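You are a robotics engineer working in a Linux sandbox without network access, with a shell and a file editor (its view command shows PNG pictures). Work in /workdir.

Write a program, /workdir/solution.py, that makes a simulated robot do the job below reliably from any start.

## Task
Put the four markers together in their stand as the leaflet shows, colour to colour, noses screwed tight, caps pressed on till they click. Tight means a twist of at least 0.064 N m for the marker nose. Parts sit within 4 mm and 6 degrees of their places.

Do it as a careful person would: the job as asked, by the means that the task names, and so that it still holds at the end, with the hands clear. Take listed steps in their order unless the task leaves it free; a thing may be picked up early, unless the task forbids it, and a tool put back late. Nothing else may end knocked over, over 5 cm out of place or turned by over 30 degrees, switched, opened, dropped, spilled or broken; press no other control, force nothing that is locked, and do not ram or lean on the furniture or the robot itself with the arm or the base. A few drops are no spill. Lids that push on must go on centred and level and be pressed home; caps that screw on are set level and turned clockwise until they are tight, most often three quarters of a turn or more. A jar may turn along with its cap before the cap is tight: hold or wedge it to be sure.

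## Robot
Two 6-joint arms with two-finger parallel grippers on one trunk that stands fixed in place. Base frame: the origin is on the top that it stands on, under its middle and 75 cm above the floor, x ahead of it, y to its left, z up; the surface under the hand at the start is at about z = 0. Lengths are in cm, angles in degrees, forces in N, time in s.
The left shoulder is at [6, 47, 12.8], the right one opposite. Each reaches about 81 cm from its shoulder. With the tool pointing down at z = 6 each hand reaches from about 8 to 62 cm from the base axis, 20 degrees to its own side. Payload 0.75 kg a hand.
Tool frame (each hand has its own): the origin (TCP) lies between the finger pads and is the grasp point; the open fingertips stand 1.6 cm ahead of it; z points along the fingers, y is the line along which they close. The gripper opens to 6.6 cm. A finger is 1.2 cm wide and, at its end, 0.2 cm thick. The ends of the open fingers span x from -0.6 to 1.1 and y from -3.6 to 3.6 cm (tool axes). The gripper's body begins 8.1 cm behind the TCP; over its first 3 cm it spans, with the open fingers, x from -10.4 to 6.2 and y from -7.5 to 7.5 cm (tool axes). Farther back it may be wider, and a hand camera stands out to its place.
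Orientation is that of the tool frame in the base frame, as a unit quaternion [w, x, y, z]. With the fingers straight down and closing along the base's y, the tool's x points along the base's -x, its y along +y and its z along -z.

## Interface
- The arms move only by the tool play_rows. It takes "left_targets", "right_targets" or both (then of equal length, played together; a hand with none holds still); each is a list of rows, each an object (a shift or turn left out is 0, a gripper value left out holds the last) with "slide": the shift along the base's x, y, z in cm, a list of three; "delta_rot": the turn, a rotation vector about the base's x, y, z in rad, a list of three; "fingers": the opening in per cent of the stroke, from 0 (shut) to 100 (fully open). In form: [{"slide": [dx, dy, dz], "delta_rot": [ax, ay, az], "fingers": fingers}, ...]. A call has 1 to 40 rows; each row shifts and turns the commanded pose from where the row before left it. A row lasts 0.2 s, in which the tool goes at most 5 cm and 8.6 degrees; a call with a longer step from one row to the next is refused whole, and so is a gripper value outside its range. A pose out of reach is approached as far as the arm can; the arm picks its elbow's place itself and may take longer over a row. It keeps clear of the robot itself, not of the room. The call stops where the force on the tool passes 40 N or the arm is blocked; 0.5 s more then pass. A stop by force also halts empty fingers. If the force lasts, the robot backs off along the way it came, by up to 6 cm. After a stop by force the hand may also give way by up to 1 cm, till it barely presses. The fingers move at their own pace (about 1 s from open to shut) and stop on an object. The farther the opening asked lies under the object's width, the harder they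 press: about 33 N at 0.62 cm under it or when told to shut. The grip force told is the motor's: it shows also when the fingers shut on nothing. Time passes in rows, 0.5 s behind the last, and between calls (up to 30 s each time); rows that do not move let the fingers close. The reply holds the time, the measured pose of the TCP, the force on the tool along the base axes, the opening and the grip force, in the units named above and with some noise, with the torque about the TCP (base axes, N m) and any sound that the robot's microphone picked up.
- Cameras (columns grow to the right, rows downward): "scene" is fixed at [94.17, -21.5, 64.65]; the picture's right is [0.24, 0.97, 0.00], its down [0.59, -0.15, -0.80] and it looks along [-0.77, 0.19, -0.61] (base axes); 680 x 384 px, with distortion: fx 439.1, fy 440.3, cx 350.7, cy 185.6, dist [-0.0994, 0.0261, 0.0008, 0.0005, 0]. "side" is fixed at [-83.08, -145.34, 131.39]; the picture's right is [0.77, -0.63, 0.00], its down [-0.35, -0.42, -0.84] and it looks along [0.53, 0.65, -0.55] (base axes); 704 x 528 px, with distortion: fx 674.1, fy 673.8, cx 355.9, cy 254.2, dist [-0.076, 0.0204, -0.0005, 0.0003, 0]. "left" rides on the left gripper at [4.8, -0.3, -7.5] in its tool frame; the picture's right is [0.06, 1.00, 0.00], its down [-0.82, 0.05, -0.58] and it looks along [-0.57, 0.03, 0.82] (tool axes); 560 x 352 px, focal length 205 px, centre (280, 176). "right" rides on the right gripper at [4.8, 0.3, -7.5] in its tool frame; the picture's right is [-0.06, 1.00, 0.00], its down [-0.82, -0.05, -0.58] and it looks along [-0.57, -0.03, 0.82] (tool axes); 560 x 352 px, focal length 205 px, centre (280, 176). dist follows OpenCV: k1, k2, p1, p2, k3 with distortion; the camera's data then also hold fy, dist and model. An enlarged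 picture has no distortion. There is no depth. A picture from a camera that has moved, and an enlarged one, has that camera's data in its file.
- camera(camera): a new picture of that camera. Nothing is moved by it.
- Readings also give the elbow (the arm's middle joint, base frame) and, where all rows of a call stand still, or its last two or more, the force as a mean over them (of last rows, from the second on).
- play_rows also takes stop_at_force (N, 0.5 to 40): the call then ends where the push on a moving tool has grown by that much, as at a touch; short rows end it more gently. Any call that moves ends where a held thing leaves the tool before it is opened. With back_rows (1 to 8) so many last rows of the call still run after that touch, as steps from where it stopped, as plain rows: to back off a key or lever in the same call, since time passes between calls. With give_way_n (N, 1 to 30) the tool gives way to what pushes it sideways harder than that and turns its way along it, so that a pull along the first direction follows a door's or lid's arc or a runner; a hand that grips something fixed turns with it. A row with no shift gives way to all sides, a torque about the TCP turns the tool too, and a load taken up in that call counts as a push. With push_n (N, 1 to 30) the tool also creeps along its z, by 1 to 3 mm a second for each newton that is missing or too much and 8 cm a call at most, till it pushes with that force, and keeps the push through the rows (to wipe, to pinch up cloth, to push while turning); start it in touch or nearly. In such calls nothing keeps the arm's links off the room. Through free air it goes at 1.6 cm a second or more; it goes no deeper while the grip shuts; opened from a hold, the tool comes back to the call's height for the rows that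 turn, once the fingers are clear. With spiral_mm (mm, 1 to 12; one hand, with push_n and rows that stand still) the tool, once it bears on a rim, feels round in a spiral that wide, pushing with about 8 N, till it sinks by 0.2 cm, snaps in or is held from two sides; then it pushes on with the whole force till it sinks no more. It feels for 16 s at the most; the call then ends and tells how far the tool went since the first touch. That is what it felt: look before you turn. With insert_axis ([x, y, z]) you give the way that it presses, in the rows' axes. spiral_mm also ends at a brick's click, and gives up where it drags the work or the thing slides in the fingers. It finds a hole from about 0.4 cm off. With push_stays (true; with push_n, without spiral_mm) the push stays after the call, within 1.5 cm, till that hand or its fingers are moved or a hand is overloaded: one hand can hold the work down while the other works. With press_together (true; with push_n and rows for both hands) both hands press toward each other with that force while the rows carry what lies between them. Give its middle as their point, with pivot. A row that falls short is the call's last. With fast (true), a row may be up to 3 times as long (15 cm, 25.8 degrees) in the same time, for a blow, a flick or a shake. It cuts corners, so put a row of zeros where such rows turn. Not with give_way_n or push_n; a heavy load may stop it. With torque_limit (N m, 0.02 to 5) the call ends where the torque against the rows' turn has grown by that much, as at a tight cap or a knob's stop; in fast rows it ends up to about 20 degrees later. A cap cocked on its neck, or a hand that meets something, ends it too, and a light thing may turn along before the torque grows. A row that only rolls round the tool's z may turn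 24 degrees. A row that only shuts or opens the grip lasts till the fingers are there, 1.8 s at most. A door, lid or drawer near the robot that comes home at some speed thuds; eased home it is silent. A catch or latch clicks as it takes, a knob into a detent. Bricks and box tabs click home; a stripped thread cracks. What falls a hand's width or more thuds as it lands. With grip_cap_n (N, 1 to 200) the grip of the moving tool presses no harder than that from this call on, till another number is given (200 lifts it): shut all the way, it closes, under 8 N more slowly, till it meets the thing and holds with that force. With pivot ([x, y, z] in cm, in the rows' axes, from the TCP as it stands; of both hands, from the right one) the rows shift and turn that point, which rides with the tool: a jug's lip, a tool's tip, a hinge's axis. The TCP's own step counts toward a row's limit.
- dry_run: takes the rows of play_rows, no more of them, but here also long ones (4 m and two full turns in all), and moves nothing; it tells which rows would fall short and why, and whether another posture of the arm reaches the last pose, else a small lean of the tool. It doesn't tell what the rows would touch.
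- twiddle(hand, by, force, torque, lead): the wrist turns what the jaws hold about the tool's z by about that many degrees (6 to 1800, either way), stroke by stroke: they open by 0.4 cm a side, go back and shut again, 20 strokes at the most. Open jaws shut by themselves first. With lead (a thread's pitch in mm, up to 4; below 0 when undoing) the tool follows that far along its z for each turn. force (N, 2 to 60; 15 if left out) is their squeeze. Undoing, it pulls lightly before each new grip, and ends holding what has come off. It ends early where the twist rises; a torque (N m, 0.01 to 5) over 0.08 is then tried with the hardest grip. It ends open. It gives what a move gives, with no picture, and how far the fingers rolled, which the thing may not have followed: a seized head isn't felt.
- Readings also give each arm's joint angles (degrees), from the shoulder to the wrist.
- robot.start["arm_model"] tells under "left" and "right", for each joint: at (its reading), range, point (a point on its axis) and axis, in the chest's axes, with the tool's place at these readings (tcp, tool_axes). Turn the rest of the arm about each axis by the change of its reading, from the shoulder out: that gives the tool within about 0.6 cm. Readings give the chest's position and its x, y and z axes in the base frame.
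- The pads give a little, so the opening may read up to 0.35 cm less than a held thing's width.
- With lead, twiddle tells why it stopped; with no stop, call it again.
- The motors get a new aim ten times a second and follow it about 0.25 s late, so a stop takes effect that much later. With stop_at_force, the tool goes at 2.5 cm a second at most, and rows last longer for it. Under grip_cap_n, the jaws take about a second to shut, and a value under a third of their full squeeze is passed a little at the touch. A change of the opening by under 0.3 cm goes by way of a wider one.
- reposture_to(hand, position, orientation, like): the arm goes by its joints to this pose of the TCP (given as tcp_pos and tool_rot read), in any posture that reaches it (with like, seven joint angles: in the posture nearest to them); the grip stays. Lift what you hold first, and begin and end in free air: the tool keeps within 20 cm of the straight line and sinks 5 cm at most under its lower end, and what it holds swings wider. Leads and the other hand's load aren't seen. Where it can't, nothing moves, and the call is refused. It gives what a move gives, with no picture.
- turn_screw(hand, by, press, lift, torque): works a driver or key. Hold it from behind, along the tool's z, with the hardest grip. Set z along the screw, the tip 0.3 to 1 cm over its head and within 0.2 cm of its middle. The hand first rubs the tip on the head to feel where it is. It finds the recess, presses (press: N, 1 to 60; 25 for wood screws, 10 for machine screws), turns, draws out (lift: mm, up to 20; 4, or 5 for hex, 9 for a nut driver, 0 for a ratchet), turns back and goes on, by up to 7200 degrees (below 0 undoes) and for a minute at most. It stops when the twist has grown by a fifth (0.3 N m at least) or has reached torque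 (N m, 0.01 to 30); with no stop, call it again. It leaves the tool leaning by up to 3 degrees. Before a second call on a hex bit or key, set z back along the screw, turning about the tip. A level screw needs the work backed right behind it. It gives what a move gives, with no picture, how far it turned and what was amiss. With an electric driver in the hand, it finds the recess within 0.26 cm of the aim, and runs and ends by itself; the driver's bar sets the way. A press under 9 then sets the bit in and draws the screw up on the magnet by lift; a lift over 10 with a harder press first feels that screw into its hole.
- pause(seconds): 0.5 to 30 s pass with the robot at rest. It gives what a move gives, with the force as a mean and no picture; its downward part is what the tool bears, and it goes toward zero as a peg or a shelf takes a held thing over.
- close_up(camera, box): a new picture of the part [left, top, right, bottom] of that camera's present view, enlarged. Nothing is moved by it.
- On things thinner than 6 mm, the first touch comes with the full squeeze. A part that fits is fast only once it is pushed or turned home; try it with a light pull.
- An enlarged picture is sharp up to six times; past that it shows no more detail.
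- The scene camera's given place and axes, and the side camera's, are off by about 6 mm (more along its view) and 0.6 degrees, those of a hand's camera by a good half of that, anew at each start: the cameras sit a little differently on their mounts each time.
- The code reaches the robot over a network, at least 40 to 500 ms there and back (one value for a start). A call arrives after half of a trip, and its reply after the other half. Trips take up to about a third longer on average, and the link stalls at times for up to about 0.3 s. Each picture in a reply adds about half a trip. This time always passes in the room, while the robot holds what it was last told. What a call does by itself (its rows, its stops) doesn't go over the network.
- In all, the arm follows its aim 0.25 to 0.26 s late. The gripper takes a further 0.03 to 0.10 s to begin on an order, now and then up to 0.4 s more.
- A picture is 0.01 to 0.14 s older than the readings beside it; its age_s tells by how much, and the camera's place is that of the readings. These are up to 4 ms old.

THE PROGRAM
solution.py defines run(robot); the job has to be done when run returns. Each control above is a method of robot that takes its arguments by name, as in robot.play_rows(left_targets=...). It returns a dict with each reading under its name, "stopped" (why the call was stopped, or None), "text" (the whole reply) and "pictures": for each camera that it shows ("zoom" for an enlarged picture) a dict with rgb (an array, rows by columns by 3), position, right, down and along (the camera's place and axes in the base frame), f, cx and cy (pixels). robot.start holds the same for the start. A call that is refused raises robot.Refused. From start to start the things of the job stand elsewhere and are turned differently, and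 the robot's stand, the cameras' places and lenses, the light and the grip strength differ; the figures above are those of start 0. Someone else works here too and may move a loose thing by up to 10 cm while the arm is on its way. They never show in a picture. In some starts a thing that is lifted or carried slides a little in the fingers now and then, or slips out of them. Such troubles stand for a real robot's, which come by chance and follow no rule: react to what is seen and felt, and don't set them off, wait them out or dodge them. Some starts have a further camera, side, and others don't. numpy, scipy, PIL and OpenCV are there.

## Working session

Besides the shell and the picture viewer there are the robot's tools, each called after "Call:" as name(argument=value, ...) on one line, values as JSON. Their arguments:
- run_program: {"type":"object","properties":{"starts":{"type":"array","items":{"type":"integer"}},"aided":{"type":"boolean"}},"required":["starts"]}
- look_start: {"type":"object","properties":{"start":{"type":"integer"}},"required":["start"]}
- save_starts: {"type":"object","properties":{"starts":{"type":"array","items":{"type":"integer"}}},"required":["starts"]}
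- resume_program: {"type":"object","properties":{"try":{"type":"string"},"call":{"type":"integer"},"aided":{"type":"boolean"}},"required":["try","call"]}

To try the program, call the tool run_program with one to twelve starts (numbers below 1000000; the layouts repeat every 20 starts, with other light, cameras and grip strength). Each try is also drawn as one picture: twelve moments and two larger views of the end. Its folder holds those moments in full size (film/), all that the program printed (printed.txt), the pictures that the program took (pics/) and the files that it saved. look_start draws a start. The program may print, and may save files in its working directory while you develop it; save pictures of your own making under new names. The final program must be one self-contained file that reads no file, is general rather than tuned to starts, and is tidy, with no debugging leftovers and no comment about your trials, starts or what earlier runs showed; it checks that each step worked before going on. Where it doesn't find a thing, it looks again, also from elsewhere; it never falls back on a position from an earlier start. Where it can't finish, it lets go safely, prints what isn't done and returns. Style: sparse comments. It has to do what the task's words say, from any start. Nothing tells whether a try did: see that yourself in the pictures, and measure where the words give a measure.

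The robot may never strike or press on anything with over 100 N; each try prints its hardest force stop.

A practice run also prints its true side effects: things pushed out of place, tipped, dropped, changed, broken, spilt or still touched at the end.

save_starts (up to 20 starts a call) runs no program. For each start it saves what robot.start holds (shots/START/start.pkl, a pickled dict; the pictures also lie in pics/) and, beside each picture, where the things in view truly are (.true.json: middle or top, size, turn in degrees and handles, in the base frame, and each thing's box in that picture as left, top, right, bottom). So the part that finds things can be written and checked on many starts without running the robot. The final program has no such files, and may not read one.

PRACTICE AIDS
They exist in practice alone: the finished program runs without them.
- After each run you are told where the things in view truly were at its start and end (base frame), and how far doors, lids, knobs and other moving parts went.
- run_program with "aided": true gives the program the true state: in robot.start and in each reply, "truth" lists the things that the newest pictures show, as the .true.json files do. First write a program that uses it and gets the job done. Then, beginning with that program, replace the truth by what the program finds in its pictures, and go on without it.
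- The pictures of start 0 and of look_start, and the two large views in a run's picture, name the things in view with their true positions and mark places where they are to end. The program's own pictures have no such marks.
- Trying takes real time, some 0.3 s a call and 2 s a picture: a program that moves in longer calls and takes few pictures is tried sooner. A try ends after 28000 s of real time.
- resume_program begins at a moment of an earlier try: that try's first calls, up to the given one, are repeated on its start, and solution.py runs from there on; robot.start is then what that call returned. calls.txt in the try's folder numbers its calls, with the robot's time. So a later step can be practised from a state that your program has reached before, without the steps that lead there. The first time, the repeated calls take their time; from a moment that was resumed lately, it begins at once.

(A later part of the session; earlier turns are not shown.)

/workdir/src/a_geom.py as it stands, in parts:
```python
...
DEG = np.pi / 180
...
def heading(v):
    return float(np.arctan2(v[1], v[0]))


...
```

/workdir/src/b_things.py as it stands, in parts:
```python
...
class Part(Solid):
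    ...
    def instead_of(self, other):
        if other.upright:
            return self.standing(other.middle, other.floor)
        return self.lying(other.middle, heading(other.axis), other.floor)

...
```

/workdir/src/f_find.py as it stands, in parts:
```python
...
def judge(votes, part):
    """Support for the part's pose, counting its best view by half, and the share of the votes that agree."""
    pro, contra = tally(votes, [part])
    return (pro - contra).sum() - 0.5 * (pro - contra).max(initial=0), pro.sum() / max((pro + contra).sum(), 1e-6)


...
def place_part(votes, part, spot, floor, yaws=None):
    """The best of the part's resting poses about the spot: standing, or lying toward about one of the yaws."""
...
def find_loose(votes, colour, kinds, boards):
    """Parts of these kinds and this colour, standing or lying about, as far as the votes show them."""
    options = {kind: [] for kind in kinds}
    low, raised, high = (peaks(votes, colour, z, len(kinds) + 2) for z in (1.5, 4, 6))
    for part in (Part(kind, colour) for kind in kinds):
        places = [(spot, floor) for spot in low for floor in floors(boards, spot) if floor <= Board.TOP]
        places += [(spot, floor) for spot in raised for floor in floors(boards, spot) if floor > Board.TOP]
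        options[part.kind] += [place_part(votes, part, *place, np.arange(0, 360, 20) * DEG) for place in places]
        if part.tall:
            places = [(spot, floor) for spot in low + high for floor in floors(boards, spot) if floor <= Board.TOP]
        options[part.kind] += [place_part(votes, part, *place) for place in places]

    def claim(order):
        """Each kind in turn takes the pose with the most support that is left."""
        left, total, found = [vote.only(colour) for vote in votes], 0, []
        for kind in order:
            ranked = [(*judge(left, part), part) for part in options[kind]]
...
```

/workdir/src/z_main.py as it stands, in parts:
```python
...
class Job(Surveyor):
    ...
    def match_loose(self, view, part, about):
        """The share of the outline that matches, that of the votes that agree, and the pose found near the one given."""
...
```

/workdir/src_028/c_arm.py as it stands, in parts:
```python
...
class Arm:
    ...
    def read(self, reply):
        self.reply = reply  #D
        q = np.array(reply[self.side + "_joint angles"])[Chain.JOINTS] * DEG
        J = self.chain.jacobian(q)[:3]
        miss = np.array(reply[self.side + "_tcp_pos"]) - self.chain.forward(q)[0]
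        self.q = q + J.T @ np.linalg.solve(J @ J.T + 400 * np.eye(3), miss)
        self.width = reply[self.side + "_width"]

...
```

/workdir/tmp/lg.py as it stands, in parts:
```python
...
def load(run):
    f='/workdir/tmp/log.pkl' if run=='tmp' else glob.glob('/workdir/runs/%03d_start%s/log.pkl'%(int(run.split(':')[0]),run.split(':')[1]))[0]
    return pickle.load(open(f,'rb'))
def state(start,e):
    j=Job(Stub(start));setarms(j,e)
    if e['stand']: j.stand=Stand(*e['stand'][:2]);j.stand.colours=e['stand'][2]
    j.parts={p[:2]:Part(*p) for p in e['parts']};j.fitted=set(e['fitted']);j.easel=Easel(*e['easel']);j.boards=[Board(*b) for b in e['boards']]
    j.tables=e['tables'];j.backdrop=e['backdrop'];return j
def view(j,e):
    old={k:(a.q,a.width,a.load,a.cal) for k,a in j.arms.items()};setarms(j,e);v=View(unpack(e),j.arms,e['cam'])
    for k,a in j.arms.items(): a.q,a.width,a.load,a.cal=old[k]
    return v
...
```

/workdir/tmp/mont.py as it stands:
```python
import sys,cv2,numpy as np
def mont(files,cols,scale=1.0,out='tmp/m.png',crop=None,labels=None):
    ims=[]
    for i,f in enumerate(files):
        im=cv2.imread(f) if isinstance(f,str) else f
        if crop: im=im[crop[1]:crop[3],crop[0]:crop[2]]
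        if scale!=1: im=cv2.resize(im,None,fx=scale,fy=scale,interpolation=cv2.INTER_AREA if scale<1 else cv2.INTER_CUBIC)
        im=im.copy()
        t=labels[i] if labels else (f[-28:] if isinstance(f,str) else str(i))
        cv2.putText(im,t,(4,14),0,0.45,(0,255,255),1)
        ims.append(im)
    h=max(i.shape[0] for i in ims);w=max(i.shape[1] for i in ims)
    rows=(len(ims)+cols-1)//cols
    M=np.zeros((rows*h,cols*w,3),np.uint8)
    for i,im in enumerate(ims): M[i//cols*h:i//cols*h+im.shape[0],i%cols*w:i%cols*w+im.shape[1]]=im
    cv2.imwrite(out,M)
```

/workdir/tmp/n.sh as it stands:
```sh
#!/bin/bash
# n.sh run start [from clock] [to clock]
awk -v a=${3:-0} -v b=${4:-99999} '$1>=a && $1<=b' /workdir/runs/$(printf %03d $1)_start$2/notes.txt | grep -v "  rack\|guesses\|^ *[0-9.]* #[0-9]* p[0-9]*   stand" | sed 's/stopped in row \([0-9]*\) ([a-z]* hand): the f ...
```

```bash
cd /workdir; cat src/h_room.py src/i_plan.py; cat exp/log.py
```

```text
# ---------------------------------------------------------------- moving about the room

class Room:
    def __init__(self, robot):
        self.robot = robot
        self.arms = {side: Arm(robot, side) for side in SIDES}
        self.random = np.random.default_rng(0)
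        self.stand = None
        self.parts = {}                         # by kind and colour: every part that is not in a hand
        self.easel = Easel([45, 0], 0, 90)
        self.boards = []
        self.keep_out = []                      # space to stay clear of, beyond the known things

    def partner(self, arm):
        return self.arms[SIDES[arm.side == "left"]]

    def things(self, skip=()):
        every = FIXTURES + self.keep_out + [TABLE_END, self.easel, self.stand] + list(self.parts.values())
        every += [thing for board in self.boards for thing in [board] + board.fittings]
        return [thing for thing in every if thing is not None and thing not in skip]

    @staticmethod
    def gaps(arm, path, opening, things, load=None):
        """For each of the joint readings and each ball of the arm: its distance to the table and the things."""
        balls = np.array([arm.balls(q, opening, load) for q in path])
        room = balls[..., 2]
        for thing in things:
            room = np.minimum(room, thing.distance(balls[..., :3]))
        return room - balls[..., 3]

    def clearance(self, *where):
        return self.gaps(*where).min(1)

    def route(self, arm, goal, opening, margin):
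        """Joint readings to pass on the way to the goal, or None."""
        things = self.things() + [self.partner(arm).body()]
        start = arm.q
        ends = self.clearance(arm, [start, goal], opening, things, arm.load)
        if ends[1] < 0:
            return None
        places = [arm.pose(q)[0] for q in (start, goal)]

        def free(a, b):
            path = np.linspace(a, b, int(np.abs((b - a) * [70, 70, 55, 25, 25, 12]).sum() / 3.5) + 2)
            for some in (path[len(path) // 2:][:1], path[2::5], path):
                at = np.array([arm.chain.forward(q + arm.cal[:6])[0] for q in some]).reshape(-1, 3)
                need = [min(end - 0.2, 0.7 * end) + 0.2 * np.maximum(np.linalg.norm(at - place, axis=1) - 1, 0)
                        for end, place in zip(ends, places)]
                if len(some) and np.any(self.clearance(arm, some, opening, things, arm.load) < np.minimum(np.min(need, 0), margin)):
                    return False
            return True

        def raised(q, by):
            p, R = arm.pose(q)
            ups = arm.solve(p + UP * by, R), arm.solve(*arm.pose(q - np.array([0, by / arm.reach(p), 0, 0, 0, 0])), margin=0)
            return next((up for up in ups if up is not None and np.abs(up - q).max() < 1), q)

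        for up, down in sorted(itertools.product((0, 5, 10, 17), repeat=2), key=sum):
            path = [start] + [raised(start, up)] * (up > 0) + [raised(goal, down)] * (down > 0) + [goal]
            if all(free(a, b) for a, b in zip(path, path[1:])):
                return path[1:]

        # Two trees of free paths grow from the ends until they meet.
        trees = [[[q]] + [[q, up] for up in (raised(q, 5), raised(q, 11)) if free(q, up)] for q in (start, goal)]
        for k in range(150):
            q = start + (goal - start) * np.clip(self.random.uniform(-0.5, 1.5, 6), 0, 1)
            q = q + self.random.normal([0, -8, 0, 0, 0, 0], np.array([12, 12, 15, 12, 15, 5]) * (1 + k / 100)) * DEG
            if arm.solve(*arm.pose(q)) is None or self.clearance(arm, [q], opening, things, arm.load)[0] < margin:
                continue
            ways = [next((way for way in sorted(tree, key=lambda way: len(way) + norm(way[-1] - q))[:3] if free(way[-1], q)), None)
                    for tree in trees]
            if all(ways):
                return ways[0][1:] + [q] + ways[1][::-1]
            for tree, way in zip(trees, ways):
                tree += [way + [q]] if way else []
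        return None

    def move(self, arm, goal, opening=None, margin=2.5):
        """Takes the arm to the joint readings; False if there is no free way."""
        for _ in range(2):
            path = self.route(arm, goal, max(arm.width, opening or 0), margin)
            if path is None or arm.follow([q for via in path for q in (via, via)], fingers=opening):
                return path is not None
            if arm.stopped != "out of reach":
                break
        raise Trouble("the %s arm was stopped: %s" % (arm.side, arm.stopped))

    def go(self, arm, goal, opening=None, ask_way=True):
        """The same, but it sends the other arm home if that is in the way."""
        if goal is None:
            raise Trouble("the %s arm cannot reach that pose" % arm.side)
        if self.move(arm, goal, opening):
            return
        if ask_way:
            self.park(self.partner(arm), ask_way=False)
            self.go(arm, goal, opening, ask_way=False)
        elif not self.move(arm, goal, opening, margin=1.2):
            raise Trouble("no free way for the %s arm" % arm.side)

    def park(self, arm, ask_way=True):
        s = arm.chain.sign
        self.go(arm, arm.solve([25, -46 * s, 27], attitude(20 * DEG * s, 10 * DEG)), None if arm.load else 6.6, ask_way)

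    def make_room(self, arm, path):
        """Sends the other arm home if it is near these joint readings."""
        other = self.partner(arm)
        balls = np.vstack([arm.balls(q, arm.width) for q in path])
        if (other.body().distance(balls[:, :3]) - balls[:, 3]).min() < 1:
            self.park(other)

    def look(self, camera, at=None, span=None):
        """A picture; with at, one enlarged to show about span cm around that point."""
        arm, start = self.arms.get(camera), self.robot.start["pictures"][camera]
        if at is not None:
            C, R = arm.camera_pose(arm.q) if arm else (np.array(start["position"]), camera_axes(start))
            seen = (at - C) @ R
            size = np.array(start["rgb"].shape[1::-1])
            half = size / 2 * np.clip(start["f"] * span / max(seen[2], 1) / size[1], 1 / 6, 1)
            if half[0] < 0.45 * size[0]:
                middle = np.clip(seen[:2] / max(seen[2], 1) * start["f"] + [start["cx"], start["cy"]], half, size - half)
                reply = self.robot.close_up(camera=camera, box=[int(v) for v in np.r_[middle - half, middle + half]])
                return View(reply["pictures"]["zoom"], self.arms, camera)
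        return View(self.robot.camera(camera=camera)["pictures"][camera], self.arms, camera)


# ---------------------------------------------------------------- choosing grips, viewpoints and spare places

LEANS = {0: 0, 15: 0.2, 28: 0.8, 40: 1.6, 52: 2.6, 66: 4.2, -48: 5, 90: 4.2, 110: 4.8, 128: 5.5}     # degrees: cost
HOVER = 1.5                                     # over the mouth, for the last look before going in


def gripped(part, h, lean, pinch=PINCH):
    """The part in the tool frame, pinched at the height h with the tool leaning from its axis."""
    axis = attitude(0, lean)[2]
    return part.moved(pinch - h * axis, axis)


def grip_height(load):
    return (PINCH - load.o) @ load.axis


def opening_for(part):
    return 2 * part.radius + 1.5


def standoff(load):
    """How far back along its axis the tool is well clear of the part."""
    return 3.8 - load.hull()[:, 2].min()


def tool_pose(load, target, spin):
    """The tool's pose that has its load at the target, turned by spin about the target's axis."""
    y = unit(np.array([0, 1, 0]) - load.axis[1] * load.axis)
    e = level(0) if target.upright else -UP
    e = unit(e - (e @ target.axis) * target.axis)
    R = np.array([e, np.cross(target.axis, e), target.axis]).T @ rot_z(spin) @ np.array([np.cross(y, load.axis), y, load.axis])
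    return target.o - R @ load.o, R


def crowding(gaps):
    """Cost of each pose from the gaps around the arm's balls; infinite where they are too small."""
    finger = np.arange(gaps.shape[-1]) < 2 * len(FINGER)
    cost = (np.maximum(1 - gaps / np.where(finger, 1.5, 3.0), 0) ** 2 * np.where(finger, 1.0, 2.0)).sum(-1)
    return np.where((gaps > np.where(finger, 0.0, 0.6)).all(-1), cost, np.inf)


class Planner(Room):
    def __init__(self, robot):
        super().__init__(robot)
        self.fitted = set()                     # the parts that are in the stand

    def column(self, colour):
        return [self.parts[kind, colour] for kind in KINDS if (kind, colour) in self.fitted]

    def socket(self, colour):
        return self.stand.socket(self.stand.colours.index(colour))

    def square_up(self):
        """Puts the fitted parts where the stand holds them."""
        for key in self.fitted:
            part = self.parts[key]
            z = Stand.TOP + part.shape["seat"] if part.tall else part.o[2]
            self.parts[key] = part.moved([*self.socket(part.colour)[:2], z], part.axis if part.askew else UP)

    def on_axis(self, colour, z):
        """The point at that height on the axis of a marker, or of its socket."""
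        column = self.column(colour)
        if not column:
            return np.r_[self.socket(colour)[:2], z]
        guide = column[2] if len(column) > 2 and z > column[2].o[2] and not column[2].askew else column[0]
        return guide.at((z - guide.o[2]) / guide.axis[2])

    def seat(self, part):
        return part.moved(self.on_axis(part.colour, Stand.TOP + part.shape["seat"]))

    def mouth(self, part):
        """The part upright, with its foot level with the top of what it goes into or onto."""
        below = SHAPES["nose" if part.kind == "cap" else "barrel"]
        z = Stand.TOP if part.kind == "barrel" else Stand.TOP + below["seat"] + below["profile"][-1][0]
        return part.moved([*self.on_axis(part.colour, min(z, 13))[:2], z])

    def release(self, load):
        """Where the load is let go: the fingers cannot follow a cartridge into its barrel."""
        if load.kind != "cartridge":
            return self.seat(load)
        return self.mouth(load).raised(1.3 + 0.5 * abs(load.axis[0]) - grip_height(load))

    def first_hover(self, load):
        """A height over the mouth at which the load clears the other markers."""
        return {"barrel": 7.7 if self.fitted else 3.0, "nose": 5.5}.get(load.kind, 3.0)

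    def best_spin(self, arm, load, target, rise, skip=()):
        """Cost and spin of the best way to have the load at the target, with room to back off and to lift; or None."""
        back, options = standoff(load), []
        for spin in np.arange(0, 360, 15) * DEG if arm.reach(target.o) < 85 else []:
            p, R = tool_pose(load, target, spin)
            if R[2, 2] > -0.3 or abs(R[2, 1]) > 0.3:
                continue
            path = []
            for away in (UP * rise, 0, -back * R[:, 2]):
                q = arm.solve(p + away, R)
                if q is None or path and np.abs(q - path[-1]).max() > 45 * DEG:
                    break
                path.append(q)
            else:
                options.append((max(map(arm.strain, path)) + 8 * R[2, 1] ** 2, spin, path))
        if not options:
            return None
        gaps = self.gaps(arm, [q for option in options for q in option[2]], opening_for(load), self.things(skip))
        costs = crowding(gaps).reshape(-1, 3).max(1) + [option[0] for option in options]
        return (costs.min(), options[costs.argmin()][1]) if np.isfinite(costs.min()) else None

    def way_in(self, arm, load, skip=()):
        release = self.release(load)
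        return self.best_spin(arm, load, release, self.mouth(load).o[2] + self.first_hover(load) - release.o[2], skip)

    def grips(self, part, skip=()):
        """The ways to take hold of a part, as cost, arm, load and spin, the cheapest first."""
        found = []
        for arm, lean, (k, h) in itertools.product(self.arms.values(), LEANS, enumerate(part.shape["grips"])):
            load = gripped(part, h, lean * DEG)
            way = self.best_spin(arm, load, part, 3.5, [part, *skip])
            if way:
                found.append((way[0] + 0.4 * k + LEANS[lean], arm, load, way[1]))
        return sorted(found, key=lambda grip: grip[0])

    def direct(self, grips, skip=()):
        """The best of the grips with which the part can go straight into the stand, or None."""
        best = None
        for cost, arm, load, spin in grips:
            if best and cost > best[0]:
                break
            way = self.way_in(arm, load, skip)
            if way and (best is None or cost + way[0] < best[0]):
                best = cost + way[0], arm, load, spin
        return best

    def spare_places(self, part, skip):
        """Poses in which the part could rest on the free table, the roomiest first."""
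        spots = table_grid(2.0, 0.5, (12, -38), (48, 34)).reshape(-1, 3)
        room = np.min([thing.distance(spots) for thing in self.things(skip)], 0)
        cost = np.maximum(8 - room, 0) + 0.12 * np.linalg.norm(spots[:, :2] - [24, 0], axis=1)
        chosen = []
        for k in np.argsort(cost):
            if len(chosen) < 10 and room[k] > 3.5 and all(norm(spots[k] - spots[i]) > 7 for i in chosen):
                chosen.append(k)
        yield from (part.standing(spots[k]) for k in chosen)
        for k, yaw in itertools.product(chosen[:5], np.arange(0, 360, 45) * DEG):
            if room[k] > part.length / 2 + 2:
                yield part.lying(spots[k], yaw)

    def detour(self, part, grips, limit=np.inf):
        """A grip and a spare place from which the part can then go into the stand: cost, grip, place and spin there."""
        best, tried = None, 0
        for rest in self.spare_places(part, [part]):
            ways = [(grip, self.best_spin(grip[1], grip[2], rest, 3.5, [part])) for grip in grips[:8]]
            ways = [(grip[0] + way[0], grip, way[1]) for grip, way in ways if way]
            onward = ways and self.direct(self.grips(rest, [part]), [part])
            if onward:
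                cost, grip, spin = min(ways, key=lambda way: way[0])
                cost = max(cost, onward[0])
                if cost < limit:
                    best, limit = (cost, grip, rest, spin), cost
                tried += 1
                if tried == 4:
                    break
        return best

    def vantage(self, eyes, at, shown, bias, busy=(), skip=(), near=22, rises=(22, 38)):
        """Sends one of the hands to a side view of the points shown and returns it; bias gives the cost of each heading."""
        options, clear = [], []
        for eye, yaw, far, rise, off in itertools.product(eyes, np.arange(0, 360, 15) * DEG, (1, 1.4, 1.9),
                                                          np.array(rises) * DEG, (14 * DEG, 32 * DEG)):
            R = attitude(yaw, np.pi / 2 - rise - off)
            C = at - near * far * (level(yaw) * np.cos(rise) - UP * np.sin(rise))
            q = eye.solve(C - R @ eye.eye, R) if bias(yaw) < 9 else None
            if q is not None:
                options.append((bias(yaw) + 2 * far + rise + off + 0.5 * eye.strain(q) + 0.3 * np.abs(q - eye.q).max(), eye, q, C))
        for cost, eye, q, C in sorted(options, key=lambda option: option[0]):
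            if len(clear) > 5 and cost > clear[5][0]:
                break
            other = self.partner(eye)
            poses = list(busy) or [other.q]
            if self.clearance(eye, [q], 6.6, self.things() + [other.body(pose) for pose in poses])[0] > 2:
                screens = [Balls(other.balls(pose, other.width)[2 * len(FINGER):]) for pose in poses] + self.things(skip)
                beyond = at + (at - C) * at[2] / (C[2] - at[2])
                dark = max(np.any([thing.blocks(beyond, shown) for thing in FIXTURES], 0).mean(), beyond[0] < -5)
                clear.append((cost + 12 * np.any([thing.blocks(C, shown) for thing in screens], 0).mean() + 2 * dark, eye, q))
                clear.sort(key=lambda option: option[0])
        for _, eye, q in clear[:6]:
            if self.move(eye, q, 6.6):
                return eye
        return None

    def strokes(self, nose):
        """The best arm and grip for screwing the nose, with the spins from which and to which a stroke turns."""
        best = np.inf, None
        for arm, lean in itertools.product(self.arms.values(), np.array([0, 12, 24, 36]) * DEG):
            load = gripped(nose, nose.shape["grips"][0], lean, PINCH - [0.15, 0, 0])
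            most = 150 if lean == 0 else 80
            spins = arm.radial(nose.o) + np.arange(most, -most - 1, -10) * DEG
            path = [arm.solve(*tool_pose(load, nose.raised(0.8), spin)) for spin in spins]
            costs = np.full(len(path), np.inf)
            for k, q in enumerate(path):
                if q is not None and (k == 0 or path[k - 1] is None or np.abs(q - path[k - 1]).max() < 25 * DEG):
                    low = arm.solve(*tool_pose(load, self.seat(nose), spins[k]))
                    gaps = self.gaps(arm, [q if low is None else low], opening_for(nose), self.things(self.column(nose.colour)))
                    costs[k] = crowding(gaps)[0] + arm.strain(q * [1, 1, 1, 1, 1, 0])
            for a, b in itertools.combinations(range(len(path)), 2):
                cost = costs[a:b + 1].max() + 36 / (b - a) + lean / (15 * DEG)
                p, R = tool_pose(load, nose.raised(0.8), (spins[a] + spins[b]) / 2) if cost < best[0] else (None, None)
                if p is not None and b - a > 3 and arm.solve(p - standoff(load) * R[:, 2], R) is not None:
                    best = cost, (arm, load, spins[a], spins[b])
        if best[1] is None:
            raise Trouble("no hand can turn the %s" % nose)
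        return best[1]

import pickle, time, traceback
np.set_printoptions(precision=2, suppress=True, linewidth=250)
DEV=dict(job=None,clock=0,calls=0,log=[],lines=[],truth=None)
def note(*a):
    DEV['lines'].append('%6.1f #%d p%d '%(DEV['clock'],DEV['calls'],len(DEV['log'])-1)+' '.join(map(str,a)))
    if a[0]=='TROUBLE':
        DEV['troubles']=DEV.get('troubles',0)+1
        if DEV['troubles']>MAX_TROUBLES: raise RuntimeError('dev cap')
MAX_TROUBLES=10
def watch(job): DEV['job']=job
def _state(j):
    st=j.stand
    return dict(arms={k:dict(q=a.q.copy(),width=a.width,cal=a.cal.copy(),load=a.load and (a.load.kind,a.load.colour,a.load.o.copy(),a.load.axis.copy())) for k,a in j.arms.items()},
        stand=st and (st.o.copy(),heading(st.R[:,0]),list(st.colours)),parts=[(*k,v.o.copy(),v.axis.copy()) for k,v in j.parts.items()],fitted=set(j.fitted),
        easel=(j.easel.o.copy(),heading(j.easel.R[:,0])),boards=[(b.middle,heading(b.R[:,0]),b.rails) for b in j.boards],tables=j.tables,backdrop=j.backdrop)
class Spy:
    def __init__(s, robot): s.r=robot; s.start=robot.start; s.Refused=robot.Refused
    def play_rows(s, **k):
        DEV['calls']+=1;r=s.r.play_rows(**k); DEV['clock']=r['clock']
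        h=[l for l in r['text'].split('\n') if 'heard' in l or 'out of reach' in l]
        if h or r['stopped'] and not('stop_at_force' in k or 'torque_limit' in k): note('    !',h,r['stopped'])
        if DEV.get('watch') is not None and r.get('truth'):
            x=_rel_of(r['truth'],DEV['watch'])
            if x and x!=DEV.get('last'): DEV['last']=x;note('      rel',x)
        return r
    def keep(s, r, cam, name):
        DEV['calls']+=1;p=dict(r['pictures'][name]); p['rgb']=cv2.imencode('.jpg',p['rgb'],[cv2.IMWRITE_JPEG_QUALITY,93])[1]
        DEV['log'].append(dict(cam=cam,pic=p,clock=DEV['clock'],call=DEV['calls'],truth=r.get('truth'),**_state(DEV['job'])))
        return r
    def camera(s, camera): return s.keep(s.r.camera(camera=camera), camera, camera)
    def close_up(s, camera, box): return s.keep(s.r.close_up(camera=camera, box=box), camera, 'zoom')
_look=Room.look
def _look2(self,*a,**k):
    v=_look(self,*a,**k);v.entry=DEV['log'][-1];return v
Room.look=_look2
_refine=refine
def refine(views,bodies,reaches,others=(),shifts=()):
    r=_refine(views,bodies,reaches,others,shifts)
    for v,_ in views:
        if hasattr(v,'entry'): v.entry['fit']=(v.C.copy(),v.R.copy(),[(b.kind,b.colour,b.o.copy(),b.axis.copy()) for b,_ in bodies if isinstance(b,Part)],DEV['job'].stand and (DEV['job'].stand.o.copy(),heading(DEV['job'].stand.R[:,0])))
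    return r
_run=run
def run(robot):
    t0=time.time()
    try: _run(Spy(robot))
    except Exception: note(traceback.format_exc());print(traceback.format_exc()[-600:])
    finally:
        print('clock %.0f cpu %.0f real %.0f pics %d'%(DEV['clock'],time.process_time(),time.time()-t0,len(DEV['log'])))
        open('notes.txt','w').write('\n'.join(DEV['lines'])+'\n')
        st=dict(robot.start);st['pictures']={k:{**p,'rgb':np.zeros(p['rgb'].shape,np.uint8)} for k,p in st['pictures'].items()}
        pickle.dump((st,DEV['log']),open('log.pkl','wb'))
```

```bash
cd /workdir/tmp; cat lg.py | head -60; (timeout 560 python3 e15.py 28:509 28:504 28:500 28:517 > e15a.txt 2>&1 &) ; timeout 560 python3 e15.py 25:401 25:403 25:404 25:406 25:408 25:414 25:417 25:418 first > e15b.txt 2>&1; sleep 5; cut -c1-330 e15a.txt; cut -c1-330 e15b.txt
```

```text
from dev import *
def load(run):
    f='/workdir/tmp/log.pkl' if run=='tmp' else glob.glob('/workdir/runs/%03d_start%s/log.pkl'%(int(run.split(':')[0]),run.split(':')[1]))[0]
    return pickle.load(open(f,'rb'))
def state(start,e):
    j=Job(Stub(start));setarms(j,e)
    if e['stand']: j.stand=Stand(*e['stand'][:2]);j.stand.colours=e['stand'][2]
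    j.parts={p[:2]:Part(*p) for p in e['parts']};j.fitted=set(e['fitted']);j.easel=Easel(*e['easel']);j.boards=[Board(*b) for b in e['boards']]
    j.tables=e['tables'];j.backdrop=e['backdrop'];return j
def view(j,e):
    old={k:(a.q,a.width,a.load,a.cal) for k,a in j.arms.items()};setarms(j,e);v=View(unpack(e),j.arms,e['cam'])
    for k,a in j.arms.items(): a.q,a.width,a.load,a.cal=old[k]
    return v
def show(start,log,i,scale=1,raw=False,gain=1.0):
    e=log[i];j=state(start,e);v=view(j,e);B=[]
    if 'fit' in e and not raw:
        v.C,v.R,parts,st=e['fit'];B=[Part(*p) for p in parts]+([Stand(*st)] if st else [])
    im=draw(v,B,scale,gain=gain);cv2.putText(im,'%d %s'%(i,e['cam']),(4,16),0,.55,(0,128,255),2);return im
def tile(ims,cols=3,name='/workdir/tmp/m.png'):
    h=max(i.shape[0] for i in ims);w=max(i.shape[1] for i in ims);ims=[cv2.copyMakeBorder(i,0,h-i.shape[0],0,w-i.shape[1],0) for i in ims]
    cols=min(cols,len(ims));ims+=[0*ims[0]]*(-len(ims)%cols);cv2.imwrite(name,np.vstack([np.hstack(ims[k:k+cols]) for k in range(0,len(ims),cols)]))
if __name__=='__main__':
    a=sys.argv[1:];raw='raw' in a;sc=2 if 'x2' in a else 1;g=2. if 'g2' in a else 1.;a=[x for x in a if x not in('raw','x2','g2')];ims=[]
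    for x in a:
        if ':' in x or x=='tmp': start,log=load(x)
        else: ims.append(show(start,log,int(x),sc,raw,g))
    tile(ims,3 if sc==1 else 2)
28:509 19 None 18 15s [] ['black nose [ 40.6 -22.2   3.8] d0.3 (was [ 52.7 -22.1   3. ])', 'black cap [ 52.5 -22.    2. ] d0.2 (was [ 40.5 -22.3   2.8])']
      black nose True [25.68  0.74 -0.32]
28:509 85 ('black', 'nose') 12 9s [] ['black nose [ 52.1 -22.7   3. ] d11.5 (was [ 40.7 -22.2   3.8])', 'black cap [ 40.6 -22.3   2.8] d11.4 (was [ 52.  -22.5   2. ])']
      black nose True [15.58  0.7  -1.17]
      black cap True [13.93  0.69  1.33]
28:509 100 ('black', 'nose') 12 7s [] []
28:509 187 ('black', 'nose') 12 9s [] ['black nose [ 52.1 -22.6   3. ] d29.5 ', 'black cap [28.5 -5.8  1.2] d9.6 ']
      black nose True [10.7   0.66 -1.73]
      black cap False [13.46  0.69  2.96]
28:509 201 ('black', 'nose') 12 9s [] ['black nose [ 52.2 -22.3   3. ] d29.4 (was [29.3 -5.4  1.1])', 'black cap [28.5 -5.9  1.2] d9.6 (was [ 52.1 -22.2   2. ])']
      black nose True [17.24  0.72 -1.55]
      black cap False [13.65  0.7   4.18]
28:509 215 ('black', 'nose') 12 8s [] ['black nose [29.2 -5.4  1.1] d1.5 (was [55.  49.7  1.1])']
      black nose False [6.19 0.59 6.19]
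28:504 19 None 18 14s [] ['blue nose [ 47.  -32.7   3. ] d8.3 (was [ 19.9 -19.1   1.1])', 'blue cap [ 19.2 -19.    1.2] d13.3 (was [ 47.  -32.7   2. ])']
      blue nose True [50.34  0.91 -5.01]
28:504 74 ('red', 'cartridge') 12 7s [] ['blue nose [ 19.9 -19.1   1.1] d1.5 ']
25:401 19 None 18 15s [] []
      black nose False [10.99  0.66  3.61]
25:403 19 None 18 16s [] []
25:404 19 None 18 16s [] []
25:406 19 None 18 15s [] []
25:408 19 None 18 14s [] ['blue cap [ 24.6 -39.9   2. ] d0.8 ', 'black cap [ 31.5 -35.2   1.2] d0.9 ']
Traceback (most recent call last):
  File "/workdir/tmp/e15.py", line 10, in <module>
    start,log=load(r);L=open('/workdir/runs/%03d_start%s/notes.txt'%(int(r.split(':')[0]),r.split(':')[1])).read().split('\n')
              ~~~~^^^
  File "/workdir/tmp/lg.py", line 3, in load
    f='/workdir/tmp/log.pkl' if run=='tmp' else glob.glob('/workdir/runs/%03d_start%s/log.pkl'%(int(run.split(':')[0]),run.split(':')[1]))[0]
                                                ~~~~~~~~~~~~~~~~~~~~~~~~~~~~~~~~~~~~~~~~~~~~~~~~~~~~~~~~~~~~~~~~~~~~~~~~~~~~~~~~~~~~~~~~~~^^^
IndexError: list index out of range
```

```bash
cd /workdir/tmp; cat e14.py; cat e15a.txt | tail -12 | cut -c1-300; ls ../runs | grep -E '^02[5-8]' | tr '\n' ' '; ./n.sh 28 504 | grep -n -i "blue nose" | cut -c1-250 | head -20
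```

```text
# replay of the first take_stock: e14.py run:start [colour]
from lg import *
import dev
def first_stock(r):
    start,log=load(r)
    k=[i for i,e in enumerate(log) if e['cam']=='scene' and i>5][0]
    j=state(start,log[k]);j.parts={};j.tables={};j.fitted=set()
    V=[]
    for e in log[:k]:
        if e['cam'] in SIDES:
            old={s:a.cal for s,a in j.arms.items()};setarms(j,e,cal=False);V.append(View(unpack(e),j.arms,e['cam']))
    setarms(j,log[k]);scene=View(unpack(log[k]),j.arms,'scene')
    return start,log,j,V,scene
if __name__=='__main__':
    start,log,j,V,scene=first_stock(sys.argv[1]);col=sys.argv[2]
    j.locate_stand(V,scene)
    fl=dev.find_loose
    def spy(votes,colour,kinds,boards):
        if colour==col:
            for spot in peaks(votes,colour,1.5,4):
                for kind in kinds:
                    for floor,yaws in itertools.product(floors(boards,spot),(None,np.arange(0,360,20)*DEG)):
                        p=place_part(votes,Part(kind,colour),spot,floor,yaws);pro,con=tally(votes,[p])
                        print(spot,kind,floor,yaws is None,p.middle,np.round(judge(votes,p),2),(pro-con)[:,0].round(1))
            global VV;VV=[copy.deepcopy(v.maps[col]) for v in votes]
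        return fl(votes,colour,kinds,boards)
    dev.find_loose=spy
    j.take_stock([scene]+V)
    P=[p for p in j.parts.values() if p.colour==col and not p.tall];print([(str(p),p.middle) for p in P])
    ims=[]
    for p in P:
      for v,m in zip([scene]+V,VV):
        if v.sees(p.middle[None],[],20)[0] and len(ims)<24:
            u=v.project(p.middle).astype(int);im=draw(v,[p],1);h=max(int(v.f[0]*6/norm(v.C-p.middle)),20)
            both=[cv2.resize(cv2.getRectSubPix(x,(2*h,2*h),tuple(map(float,u))),(160,160)) for x in(im,np.dstack([np.uint8(m+127)]*3))]
            ims.append(np.hstack(both))
    tile(ims,5)
      black nose True [10.7   0.66 -1.73]
      black cap False [13.46  0.69  2.96]
28:509 201 ('black', 'nose') 12 9s [] ['black nose [ 52.2 -22.3   3. ] d29.4 (was [29.3 -5.4  1.1])', 'black cap [28.5 -5.9  1.2] d9.6 (was [ 52.1 -22.2   2. ])']
      black nose True [17.24  0.72 -1.55]
      black cap False [13.65  0.7   4.18]
28:509 215 ('black', 'nose') 12 8s [] ['black nose [29.2 -5.4  1.1] d1.5 (was [55.  49.7  1.1])']
      black nose False [6.19 0.59 6.19]
28:504 19 None 18 14s [] ['blue nose [ 47.  -32.7   3. ] d8.3 (was [ 19.9 -19.1   1.1])', 'blue cap [ 19.2 -19.    1.2] d13.3 (was [ 47.  -32.7   2. ])']
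      blue nose True [50.34  0.91 -5.01]
28:504 74 ('red', 'cartridge') 12 7s [] ['blue nose [ 19.9 -19.1   1.1] d1.5 ']
28:504 110 ('blue', 'nose') 12 5s [] ['blue nose [ 19.9 -19.    1.1] d1.5 ']
28:504 124 ('blue', 'nose') 12 5s [] []
025_start401 025_start403 025_start404 025_start406 025_start408 025_start409 025_start412 025_start413 025_start415 025_start416 025_start418 025_start419 026_start404 026_start412 026_start416 026_start418 026_start419 027_start404 027_start412 027_start413 027_start416 027_start418 027_start419 028_start500 028_start502 028_start503 028_start504 028_start505 028_start507 028_start509 028_start510 028_start511 028_start514 028_start517 028_start518 4: 65.9 #42 p19 stock [57.93 6.05 0.7 ] [array([38.4, 30.4, 0. ]), array([ 39.2, -16.4, 0. ])] [] [('blue nose', [19.9, -19.1, 1.1])]
150: 905.6 #486 p96 pick blue nose [ 19.9 -19.1 1.07] right lean 90 spin 0
151: 912.0 #488 p97 sight blue nose [ 0.17 -0.27 -0.29] [ 0.88 -0.35 -0.31] share 0.23 agree 0.84 [0.21 0.21 0.16 0.23 0.22 0.12 0.12 0.1 0.09 0.14]
152: 912.0 #488 p97 TROUBLE the blue nose is not where it was
155: 971.2 #523 p110 pick blue nose [ 19.86 -19.14 1.07] right lean 110 spin 0
156: 984.0 #525 p111 sight blue nose [ 0.34 -0.05 -0.01] [ 0.93 -0.19 -0.31] share 0.22 agree 0.94 [0.21 0.19 0.18 0.2 0.2 0.21 0.21 0.22 0.17 0.13]
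157: 984.0 #525 p111 TROUBLE the blue nose is not where it was
213:1503.0 #787 p144 pick blue nose [ 18.27 -18.95 1.07] right lean 66 spin 0
214:1509.5 #789 p145 sight blue nose [ 0.04 -0.03 -0.22] [-0.95 0.03 -0.31] share 0.83 agree 1.00 [0.83 0.82 0.81 0.81 0.8 0.82 0.8 0.8 0.67 0.8 ]
216:1517.2 #793 p145 insert blue nose [38.96 0.9 10.25] spin 105
217:1519.9 #794 p145 INJECT drop blue nose 7 25 [ 20.9 -17.2 12.59]
219:1522.8 #796 p145 TROUBLE the blue nose slipped out of the fingers
220:1543.2 #806 p146 inspect blue nose [-0.01 0.02 0.07] [-0.03 0.02] merit 0.14 agree 0.00
221:1543.2 #806 p146 TROUBLE the blue nose is not on its marker
224:1590.2 #833 p159 pick blue nose [ 20.64 -17.85 1.07] right lean 66 spin 0
225:1604.3 #835 p160 sight blue nose [ 0.05 -0.1 -0.15] [-0.91 0.29 -0.3 ] share 0.80 agree 1.00 [0.79 0.8 0.8 0.79 0.79 0.79 0.79 0.6 0.67 0.79]
227:1611.9 #839 p160 insert blue nose [39. 0.86 10.25] spin 105
234:1645.1 #859 p167 inspect blue nose [-0.05 0.02 0.64] [-0.1 -0.13] merit 0.79 agree 1.00
235:1645.1 #859 p167 screw blue nose left lean 12 15.665109645171755 -124.33489035482822
236:1654.6 #862 p168 sight blue nose [-0.05 0.06 -0.01] share 0.81
```

```bash
cd /workdir/tmp; timeout 300 python3 e14.py 28:504 blue | cut -c1-260
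```

```text
stand [35.66  0.3   3.7 ] -0.17620914201039736 0.9936361006653167
  rack red barrel 12.3 0.85
  rack black barrel 11.4 0.85
  rack blue barrel 15.6 0.86
  rack green barrel 5.7 0.82
  rack red cartridge 14.8 0.79
  rack black cartridge 13.6 0.77
  rack blue cartridge 14.9 0.74
  rack green cartridge 14.5 0.77
[ 20.4 -19.6   1.5] nose 0.0 True [ 19.9  -18.97   3.  ] [40.26  0.92] [7.  0.  0.  0.  0.  5.7 0.  4.5 0.  0.  2.  1.  0.  0.  6.4 6.7 7.4 0.  3.2]
[ 20.4 -19.6   1.5] nose 0.0 False [ 19.9  -19.1    1.07] [40.93  0.84] [7.2 0.  0.  0.  0.  5.  0.  6.2 0.  0.  0.5 3.8 0.  0.  7.4 6.9 5.4 0.  2.2]
[ 20.4 -19.6   1.5] cap 0.0 True [ 19.96 -18.97   2.  ] [35.58  0.89] [6.7 0.  0.  0.  0.  5.4 0.  4.1 0.  0.  1.4 1.  0.  0.  5.1 5.7 6.7 0.  2.8]
[ 20.4 -19.6   1.5] cap 0.0 False [ 19.15 -19.01   1.18] [54.35  0.96] [9.  0.  0.  0.  0.  6.5 0.  8.3 0.  0.  2.1 3.7 0.  0.  9.  8.8 8.6 0.  3. ]
[ 47.2 -32.8   1.5] nose 0.0 True [ 47.01 -32.68   3.  ] [50.34  0.91] [5.1 0.  4.8 0.  0.  0.  0.  0.  6.6 0.  7.7 7.8 7.3 7.8 6.3 0.  0.  0.8 0. ]
[ 47.2 -32.8   1.5] nose 0.0 False [ 48.61 -33.25   1.07] [25.99  0.72] [1.2 0.  0.6 0.  0.  0.  0.  0.  1.9 0.  3.5 2.7 6.  8.5 5.9 0.  0.  0.  0. ]
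[ 47.2 -32.8   1.5] cap 0.0 True [ 46.95 -32.68   2.  ] [55.35  0.98] [5.2 0.  5.9 0.  0.  0.  0.  0.  8.3 0.  8.4 8.4 7.2 8.5 7.1 0.  0.  0.6 0. ]
[ 47.2 -32.8   1.5] cap 0.0 False [ 47.51 -32.86   1.18] [27.51  0.74] [ 2.1  0.  -0.1  0.   0.   0.   0.   0.   1.3  0.   4.2  3.   5.3  8.9  6.8  0.   0.   0.4  0. ]
stock [57.93  6.05  0.7 ] [array([38.4, 30.4,  0. ]), array([ 39.2, -16.4,   0. ])] [] [('blue cap', [19.2, -19.0, 1.2])]
[('blue nose', array([ 47.01, -32.68,   3.  ])), ('blue cap', array([ 19.15, -19.01,   1.18]))]
```

View /workdir/tmp/m.png

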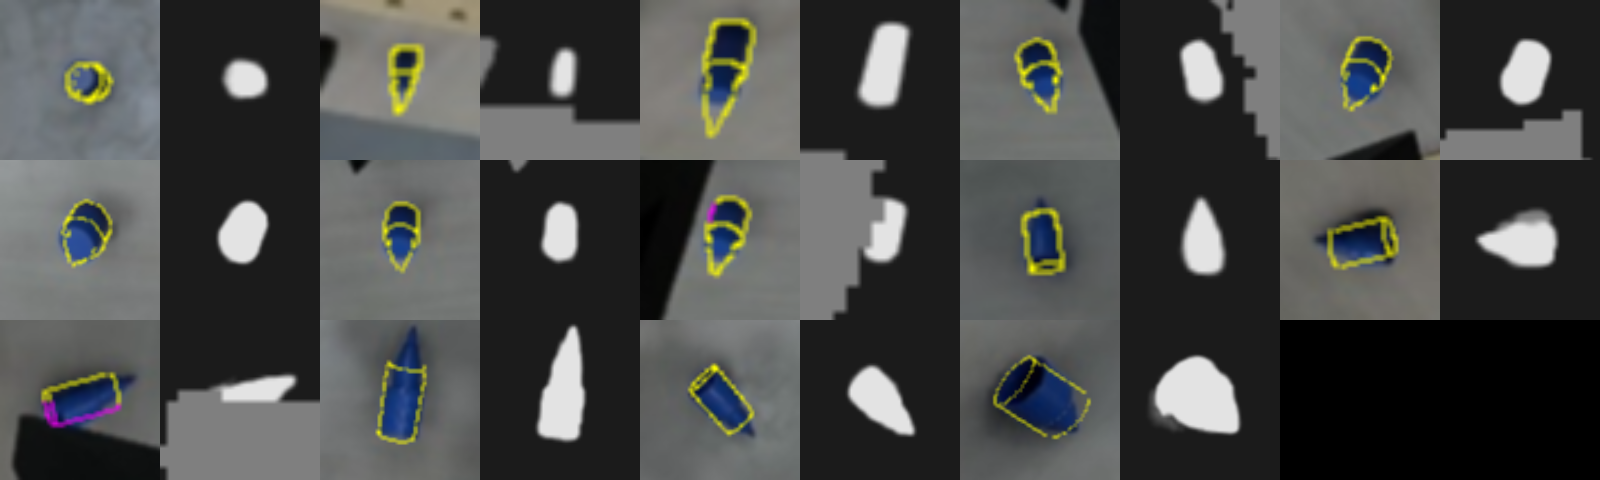

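```bash
cd /workdir; python3 - <<'E'
p='src/f_find.py'
s=open(p).read()
old='''        options[part.kind] += [place_part(votes, part, *place, np.arange(0, 360, 20) * DEG) for place in places]
'''
new='''        lying = [place_part(votes, part, *place, np.arange(0, 360, 20) * DEG) for place in places]
        options[part.kind] += lying + [place_part(votes, part, pose.middle, pose.floor, [heading(-pose.axis)])
                                       for pose in lying if part.kind != "cap" and judge(votes, pose)[1] > 0.5]
'''
assert old in s
s=s.replace(old,new)
open(p,'w').write(s)
E
./build.sh; cat tmp/dev.py | head -30; cat tmp/e9.py; cd tmp;  timeout 500 python3 e15.py 28:504 28:500 | cut -c1-300
```

```text
import pickle,types,glob,sys,time,json,os
sys.path.insert(0,'/workdir/tmp')
from mont import mont
for f in sorted(glob.glob('/workdir/src/[a-z]_*.py')): exec(compile(open(f).read(),f,'exec'))
np.set_printoptions(precision=2,suppress=True,linewidth=190)
def draw(view,bodies,scale=1,col=(0,255,255),gain=1.0,things=()):
    im=cv2.resize(np.clip(view.img[...,::-1]*gain,0,255).astype(np.uint8),None,fx=scale,fy=scale,interpolation=cv2.INTER_CUBIC)
    for b in bodies:
        P=b.outline(view.C)[0];uv=view.project(P);ok=view.inside(uv);P,uv=P[ok],uv[ok]
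        if not len(P): continue
        fm=~view.sees(P,[o for o in list(bodies)+list(things) if o is not b])
        for u,m in zip(uv,fm):
            u=tuple(int(x) for x in ((u+.5)*scale-.5).round())
            if scale>1.5: cv2.circle(im,u,1,(255,0,255) if m else col,-1)
            else: im[u[1],u[0]]=(255,0,255) if m else col
    return im
def truths(s):
    seen={}
    for f in glob.glob(f'/workdir/shots/{s%20}/pics/*.true.json'):
        for t in json.load(open(f))['things']: seen[(t['name'],tuple(t['centre']))]=t
    return list(seen.values())
class Stub:
    class Refused(Exception): pass
    def __init__(s,start): s.start=start
def unpack(e):
    p=dict(e['pic']);p['rgb']=cv2.imdecode(p['rgb'],1);return p
def setarms(j,e,cal=True):
    for k,a in j.arms.items():
        d=e['arms'][k];a.q=d['q'].copy();a.width=d['width']
        if cal: a.cal=d['cal'].copy()
# replay sight_loose against truth
from lg import *
import re
def note(*a): OUT.append(' '.join(map(str,a)))
import dev; dev.note=note
for r in sys.argv[1:]:
    start,log=load(r);L=open('/workdir/runs/%03d_start%s/notes.txt'%(int(r.split(':')[0]),r.split(':')[1])).read().split('\n')
    for l in L:
        m=re.search(r' p(\d+)  sight (\w+) (nose|cap) \[(.*?)\].*agree',l)
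        if not m: continue
        i=int(m[1]);key=(m[3],m[2]);e=log[i];j=state(start,e);v=view(j,e);OUT=[]
        part=j.parts[key]
        try: seen=j.sight_loose(v,part);d=seen.middle-part.middle
        except Trouble: d=np.full(3,np.nan)
        old=np.array(m[4].split(),float)
        if not norm(d-old)<0.06: print(r,i,re.sub(' +',' ',OUT[-1]),'OLD',old)
print('done')
28:504 19 None 18 19s [] ['blue nose [ 18.2 -18.9   1.1] d0.1 (was [ 19.9 -19.1   1.1])']
28:504 74 ('red', 'cartridge') 12 7s [] ['blue nose [ 19.9 -19.1   1.1] d1.5 ']
28:504 110 ('blue', 'nose') 12 6s [] ['blue nose [ 18.2 -18.9   1.1] d0.2 (was [ 19.9 -19.1   1.1])']
28:504 124 ('blue', 'nose') 12 9s [] []
28:504 159 ('blue', 'nose') 12 8s [] []
28:500 45 None 24 19s [] []
28:500 84 ('green', 'cartridge') 12 10s [] []
28:500 97 ('green', 'cartridge') 12 11s [] []
28:500 128 ('green', 'cartridge') 12 8s [] []
28:500 141 ('green', 'cartridge') 12 5s [] ['green cartridge [36.3 11.1  0.7] d0.1 (was [36.3 12.6  0.7])']
28:500 160 ('green', 'cartridge') 12 5s [] []
28:500 211 ('red', 'cap') 12 7s [] []
0 [[21.83  0.83  0.4 ]
 [36.37  0.87  1.19]
 [46.35  0.97  8.38]]
1 [[26.96  0.78  2.73]
 [27.08  0.79  2.75]
 [29.2   0.86  2.84]]
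```

```bash
cd /workdir/tmp; cat > e9.py <<'E'
# replay sight_loose of noses: shares as nose and as cap
from lg import *
import re
import dev; dev.note=lambda *a:0
for r in sys.argv[1:]:
    start,log=load(r);L=open('/workdir/runs/%03d_start%s/notes.txt'%(int(r.split(':')[0]),r.split(':')[1])).read().split('\n');o=[]
    for l in L:
        m=re.search(r' p(\d+)  sight (\w+) (nose|cap) \[(.*?)\].*agree',l)
        if not m: continue
        i=int(m[1]);key=(m[3],m[2]);e=log[i];j=state(start,e);v=view(j,e)
        part=j.parts[key];other=Part('cap' if m[3]=='nose' else 'nose',m[2])
        a=j.match_loose(v,part,part);b=j.match_loose(v,part,other.instead_of(part))
        o.append('%d %s%s%s %.2f/%.2f'%(i,m[2][:3],m[3][0].upper(),'' if part.upright else '_',a[0],b[0]))
    print(r,'|'.join(o),flush=True)
E
(timeout 560 python3 e9.py 28:509 28:504 28:500 28:502 28:503 28:505 28:507 28:510 28:511 28:514 > e9a.txt 2>&1 &) ; timeout 560 python3 e9.py 25:401 25:403 25:404 25:406 25:408 25:409 25:412 25:413 25:415 25:416 25:418 25:419 > e9b.txt 2>&1; sleep 10; cat e9a.txt e9b.txt
```

```text
28:509 72 blaN 0.47/0.82|86 blaN 0.75/0.49|101 redN 0.79/0.53|111 bluN 0.70/0.55|121 greN 0.77/0.53|131 blaN_ 0.72/0.38|132 blaN_ 0.83/0.40|188 blaN 0.48/0.81|202 blaN_ 0.31/0.39|216 redC 0.79/0.46|222 bluC 0.82/0.44|228 greC 0.79/0.49
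28:504 87 greN 0.78/0.48|97 bluN_ 0.28/0.45|111 bluN_ 0.26/0.39|125 redN 0.84/0.54|135 blaN 0.77/0.72|145 bluN_ 0.84/0.49|160 bluN_ 0.83/0.43|170 greC 0.78/0.45|176 bluC 0.81/0.46|182 redC 0.82/0.37|188 blaC 0.76/0.43
28:500 161 bluN 0.77/0.50|171 redN 0.89/0.71|181 blaN 0.79/0.52|191 bluC 0.80/0.50|197 redC 0.82/0.50|214 redC_ 0.86/0.20|220 blaC 0.79/0.54
28:502 111 blaN 0.81/0.72|127 redN 0.85/0.78|137 bluN 0.82/0.56|151 greN 0.82/0.55|161 blaC 0.73/0.47|167 redC 0.91/0.48|172 bluC 0.82/0.40|178 greC 0.79/0.41
28:503 85 blaN 0.81/0.53|95 redN 0.82/0.56|105 bluN 0.82/0.53|115 greN 0.80/0.54|125 blaC 0.79/0.50|133 redC_ 0.91/0.31|139 bluC 0.81/0.49|145 greC 0.81/0.46|162 greC_ 0.86/0.22
28:505 84 blaN 0.75/0.57|94 redN 0.88/0.76|109 redN_ 0.83/0.48|119 bluN 0.77/0.70|129 greN 0.74/0.53|139 blaC 0.74/0.37|145 redC 0.83/0.48|151 bluC 0.81/0.45|157 greC 0.76/0.47
28:507 80 greN 0.77/0.59|90 bluN 0.90/0.69|107 redN 0.82/0.53|117 blaN 0.74/0.54|131 greC 0.79/0.46|146 greC 0.87/0.46|152 bluC 0.82/0.47|158 redC 0.79/0.41|164 blaC 0.76/0.32
28:510 83 greN 0.80/0.51|93 bluN 0.78/0.59|103 redN 0.87/0.72|113 blaN 0.82/0.50|123 greC 0.78/0.45|140 greC_ 0.95/0.39|141 greC_ 0.82/0.19|147 bluC 0.85/0.40|153 redC 0.78/0.50|159 blaC 0.81/0.45
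28:511 70 blaN 0.73/0.57|85 blaN_ 0.84/0.47|86 blaN_ 0.83/0.42|96 redN 0.84/0.51|106 bluN 0.79/0.56|118 greN 0.75/0.71|128 blaC 0.82/0.48|134 redC 0.81/0.46|140 bluC 0.77/0.38|146 greC 0.80/0.47
28:514 85 blaN_ 0.84/0.38|101 redN 0.92/0.73|111 greN_ 0.60/0.64|126 greN_ 0.79/0.54|127 greN_ 0.83/0.42|137 bluN 0.83/0.42|147 blaC 0.83/0.41|153 redC 0.78/0.43|159 greC 0.72/0.37|167 bluC_ 0.92/0.32|168 bluC_ 0.91/0.25
25:401 68 greN 0.77/0.50|78 bluN 0.81/0.50|88 redN 0.82/0.55|98 blaN_ 0.82/0.56|108 greC 0.78/0.43|114 bluC 0.73/0.45|120 redC 0.00/0.00|134 redC 0.78/0.46|140 blaC 0.79/0.34
25:403 68 blaN 0.77/0.51|78 redN 0.75/0.47|88 bluN 0.80/0.54|98 greN 0.77/0.53|108 blaC 0.77/0.46|116 redC_ 0.87/0.32|122 bluC 0.78/0.48|128 greC 0.77/0.43
25:404 68 greN 0.79/0.48|107 bluN_ 0.80/0.38|117 redN 0.80/0.50|127 blaN 0.76/0.66|140 greC 0.81/0.46|146 bluC 0.80/0.46|152 redC 0.81/0.35|158 blaC 0.77/0.52
25:406 72 greN 0.84/0.67|82 bluN_ 0.80/0.41|92 redN 0.83/0.70|102 blaN 0.78/0.52|112 greC 0.78/0.40|118 bluC 0.81/0.49|124 redC 0.78/0.46|132 blaC 0.79/0.45
25:408 70 blaN 0.80/0.52|80 redN 0.82/0.47|90 bluN 0.86/0.90|100 greN 0.82/0.57|112 blaC_ 0.90/0.29|118 redC 0.78/0.46|124 bluC 0.87/0.47|130 greC 0.79/0.37
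25:409 70 blaN 0.76/0.45|82 redN 0.79/0.56|92 bluN 0.73/0.54|102 greN 0.82/0.55|112 blaC 0.85/0.46|118 redC 0.00/0.01|132 redC 0.81/0.49|138 bluC 0.80/0.44|144 greC 0.82/0.46
25:412 68 blaN 0.81/0.46|78 redN 0.85/0.72|88 bluN 0.81/0.55|98 greN 0.85/0.58|108 blaC 0.79/0.46|114 redC 0.78/0.46|120 bluC 0.79/0.45|126 greC 0.83/0.36
25:413 68 greN 0.87/0.77|78 bluN 0.84/0.54|88 blaN 0.82/0.52|98 redN 0.83/0.52|108 greC 0.79/0.37|114 bluC 0.85/0.47|120 blaC 0.76/0.45|126 redC 0.74/0.53
25:415 78 blaN 0.85/0.70|88 redN 0.79/0.57|98 greN 0.79/0.47|108 bluN 0.84/0.52|118 blaC 0.81/0.35|124 redC 0.87/0.46|130 greC 0.79/0.44|138 bluC 0.79/0.38
25:416 110 greN 0.79/0.52|120 bluN 0.82/0.60|130 blaN 0.72/0.57|142 redN 0.81/0.54|152 greC 0.83/0.47|158 bluC 0.82/0.34|164 redC 0.78/0.33|170 blaC 0.77/0.46
25:418 68 blaN 0.84/0.60|78 redN 0.79/0.58|88 bluN 0.85/0.77|98 greN 0.87/0.74|108 blaC 0.80/0.36|114 redC 0.75/0.34|122 bluC_ 0.93/0.52|128 greC 0.80/0.48
25:419 68 greN 0.75/0.51|78 bluN 0.80/0.75|88 redN 0.84/0.57|98 blaN 0.80/0.47|108 greC 0.84/0.46|114 bluC 0.81/0.51|120 redC 0.84/0.44|126 blaC 0.78/0.48
```

```bash
cd /workdir; (timeout 560 python3 tmp/sim.py 104 > tmp/s1.txt 2>&1 &); timeout 560 python3 tmp/sim.py 108 slip:5 > tmp/s2.txt 2>&1; sleep 20; tail -n 6 tmp/s1.txt | cut -c1-250; tail -n 8 tmp/s2.txt | cut -c1-250
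```

```text
   SIM fitted green cap [-0.04  0.08  0.93]
   SIM fitted blue cap [-0.09 -0.07  0.75]
   SIM fitted red cap [-0.05 -0.11  1.06]
   SIM fitted black cap [-0.02 -0.08  1.26]
all four markers are assembled
clock 1301 cpu 250 real 370 pics 137
   SIM fitted red nose [-0.04 -0.04  0.6 ]
   SIM fitted blue nose [-0.01  0.05  0.6 ]
   SIM fitted green nose [0.02 0.03 0.6 ]
   SIM fitted red cap [-0.05 -0.05  0.92]
   SIM fitted blue cap [-0.08 -0.05  1.02]
   SIM fitted green cap [-0.04 -0.08  1.08]
not done: black cartridge, black nose, black cap
clock 1278 cpu 336 real 472 pics 200
```

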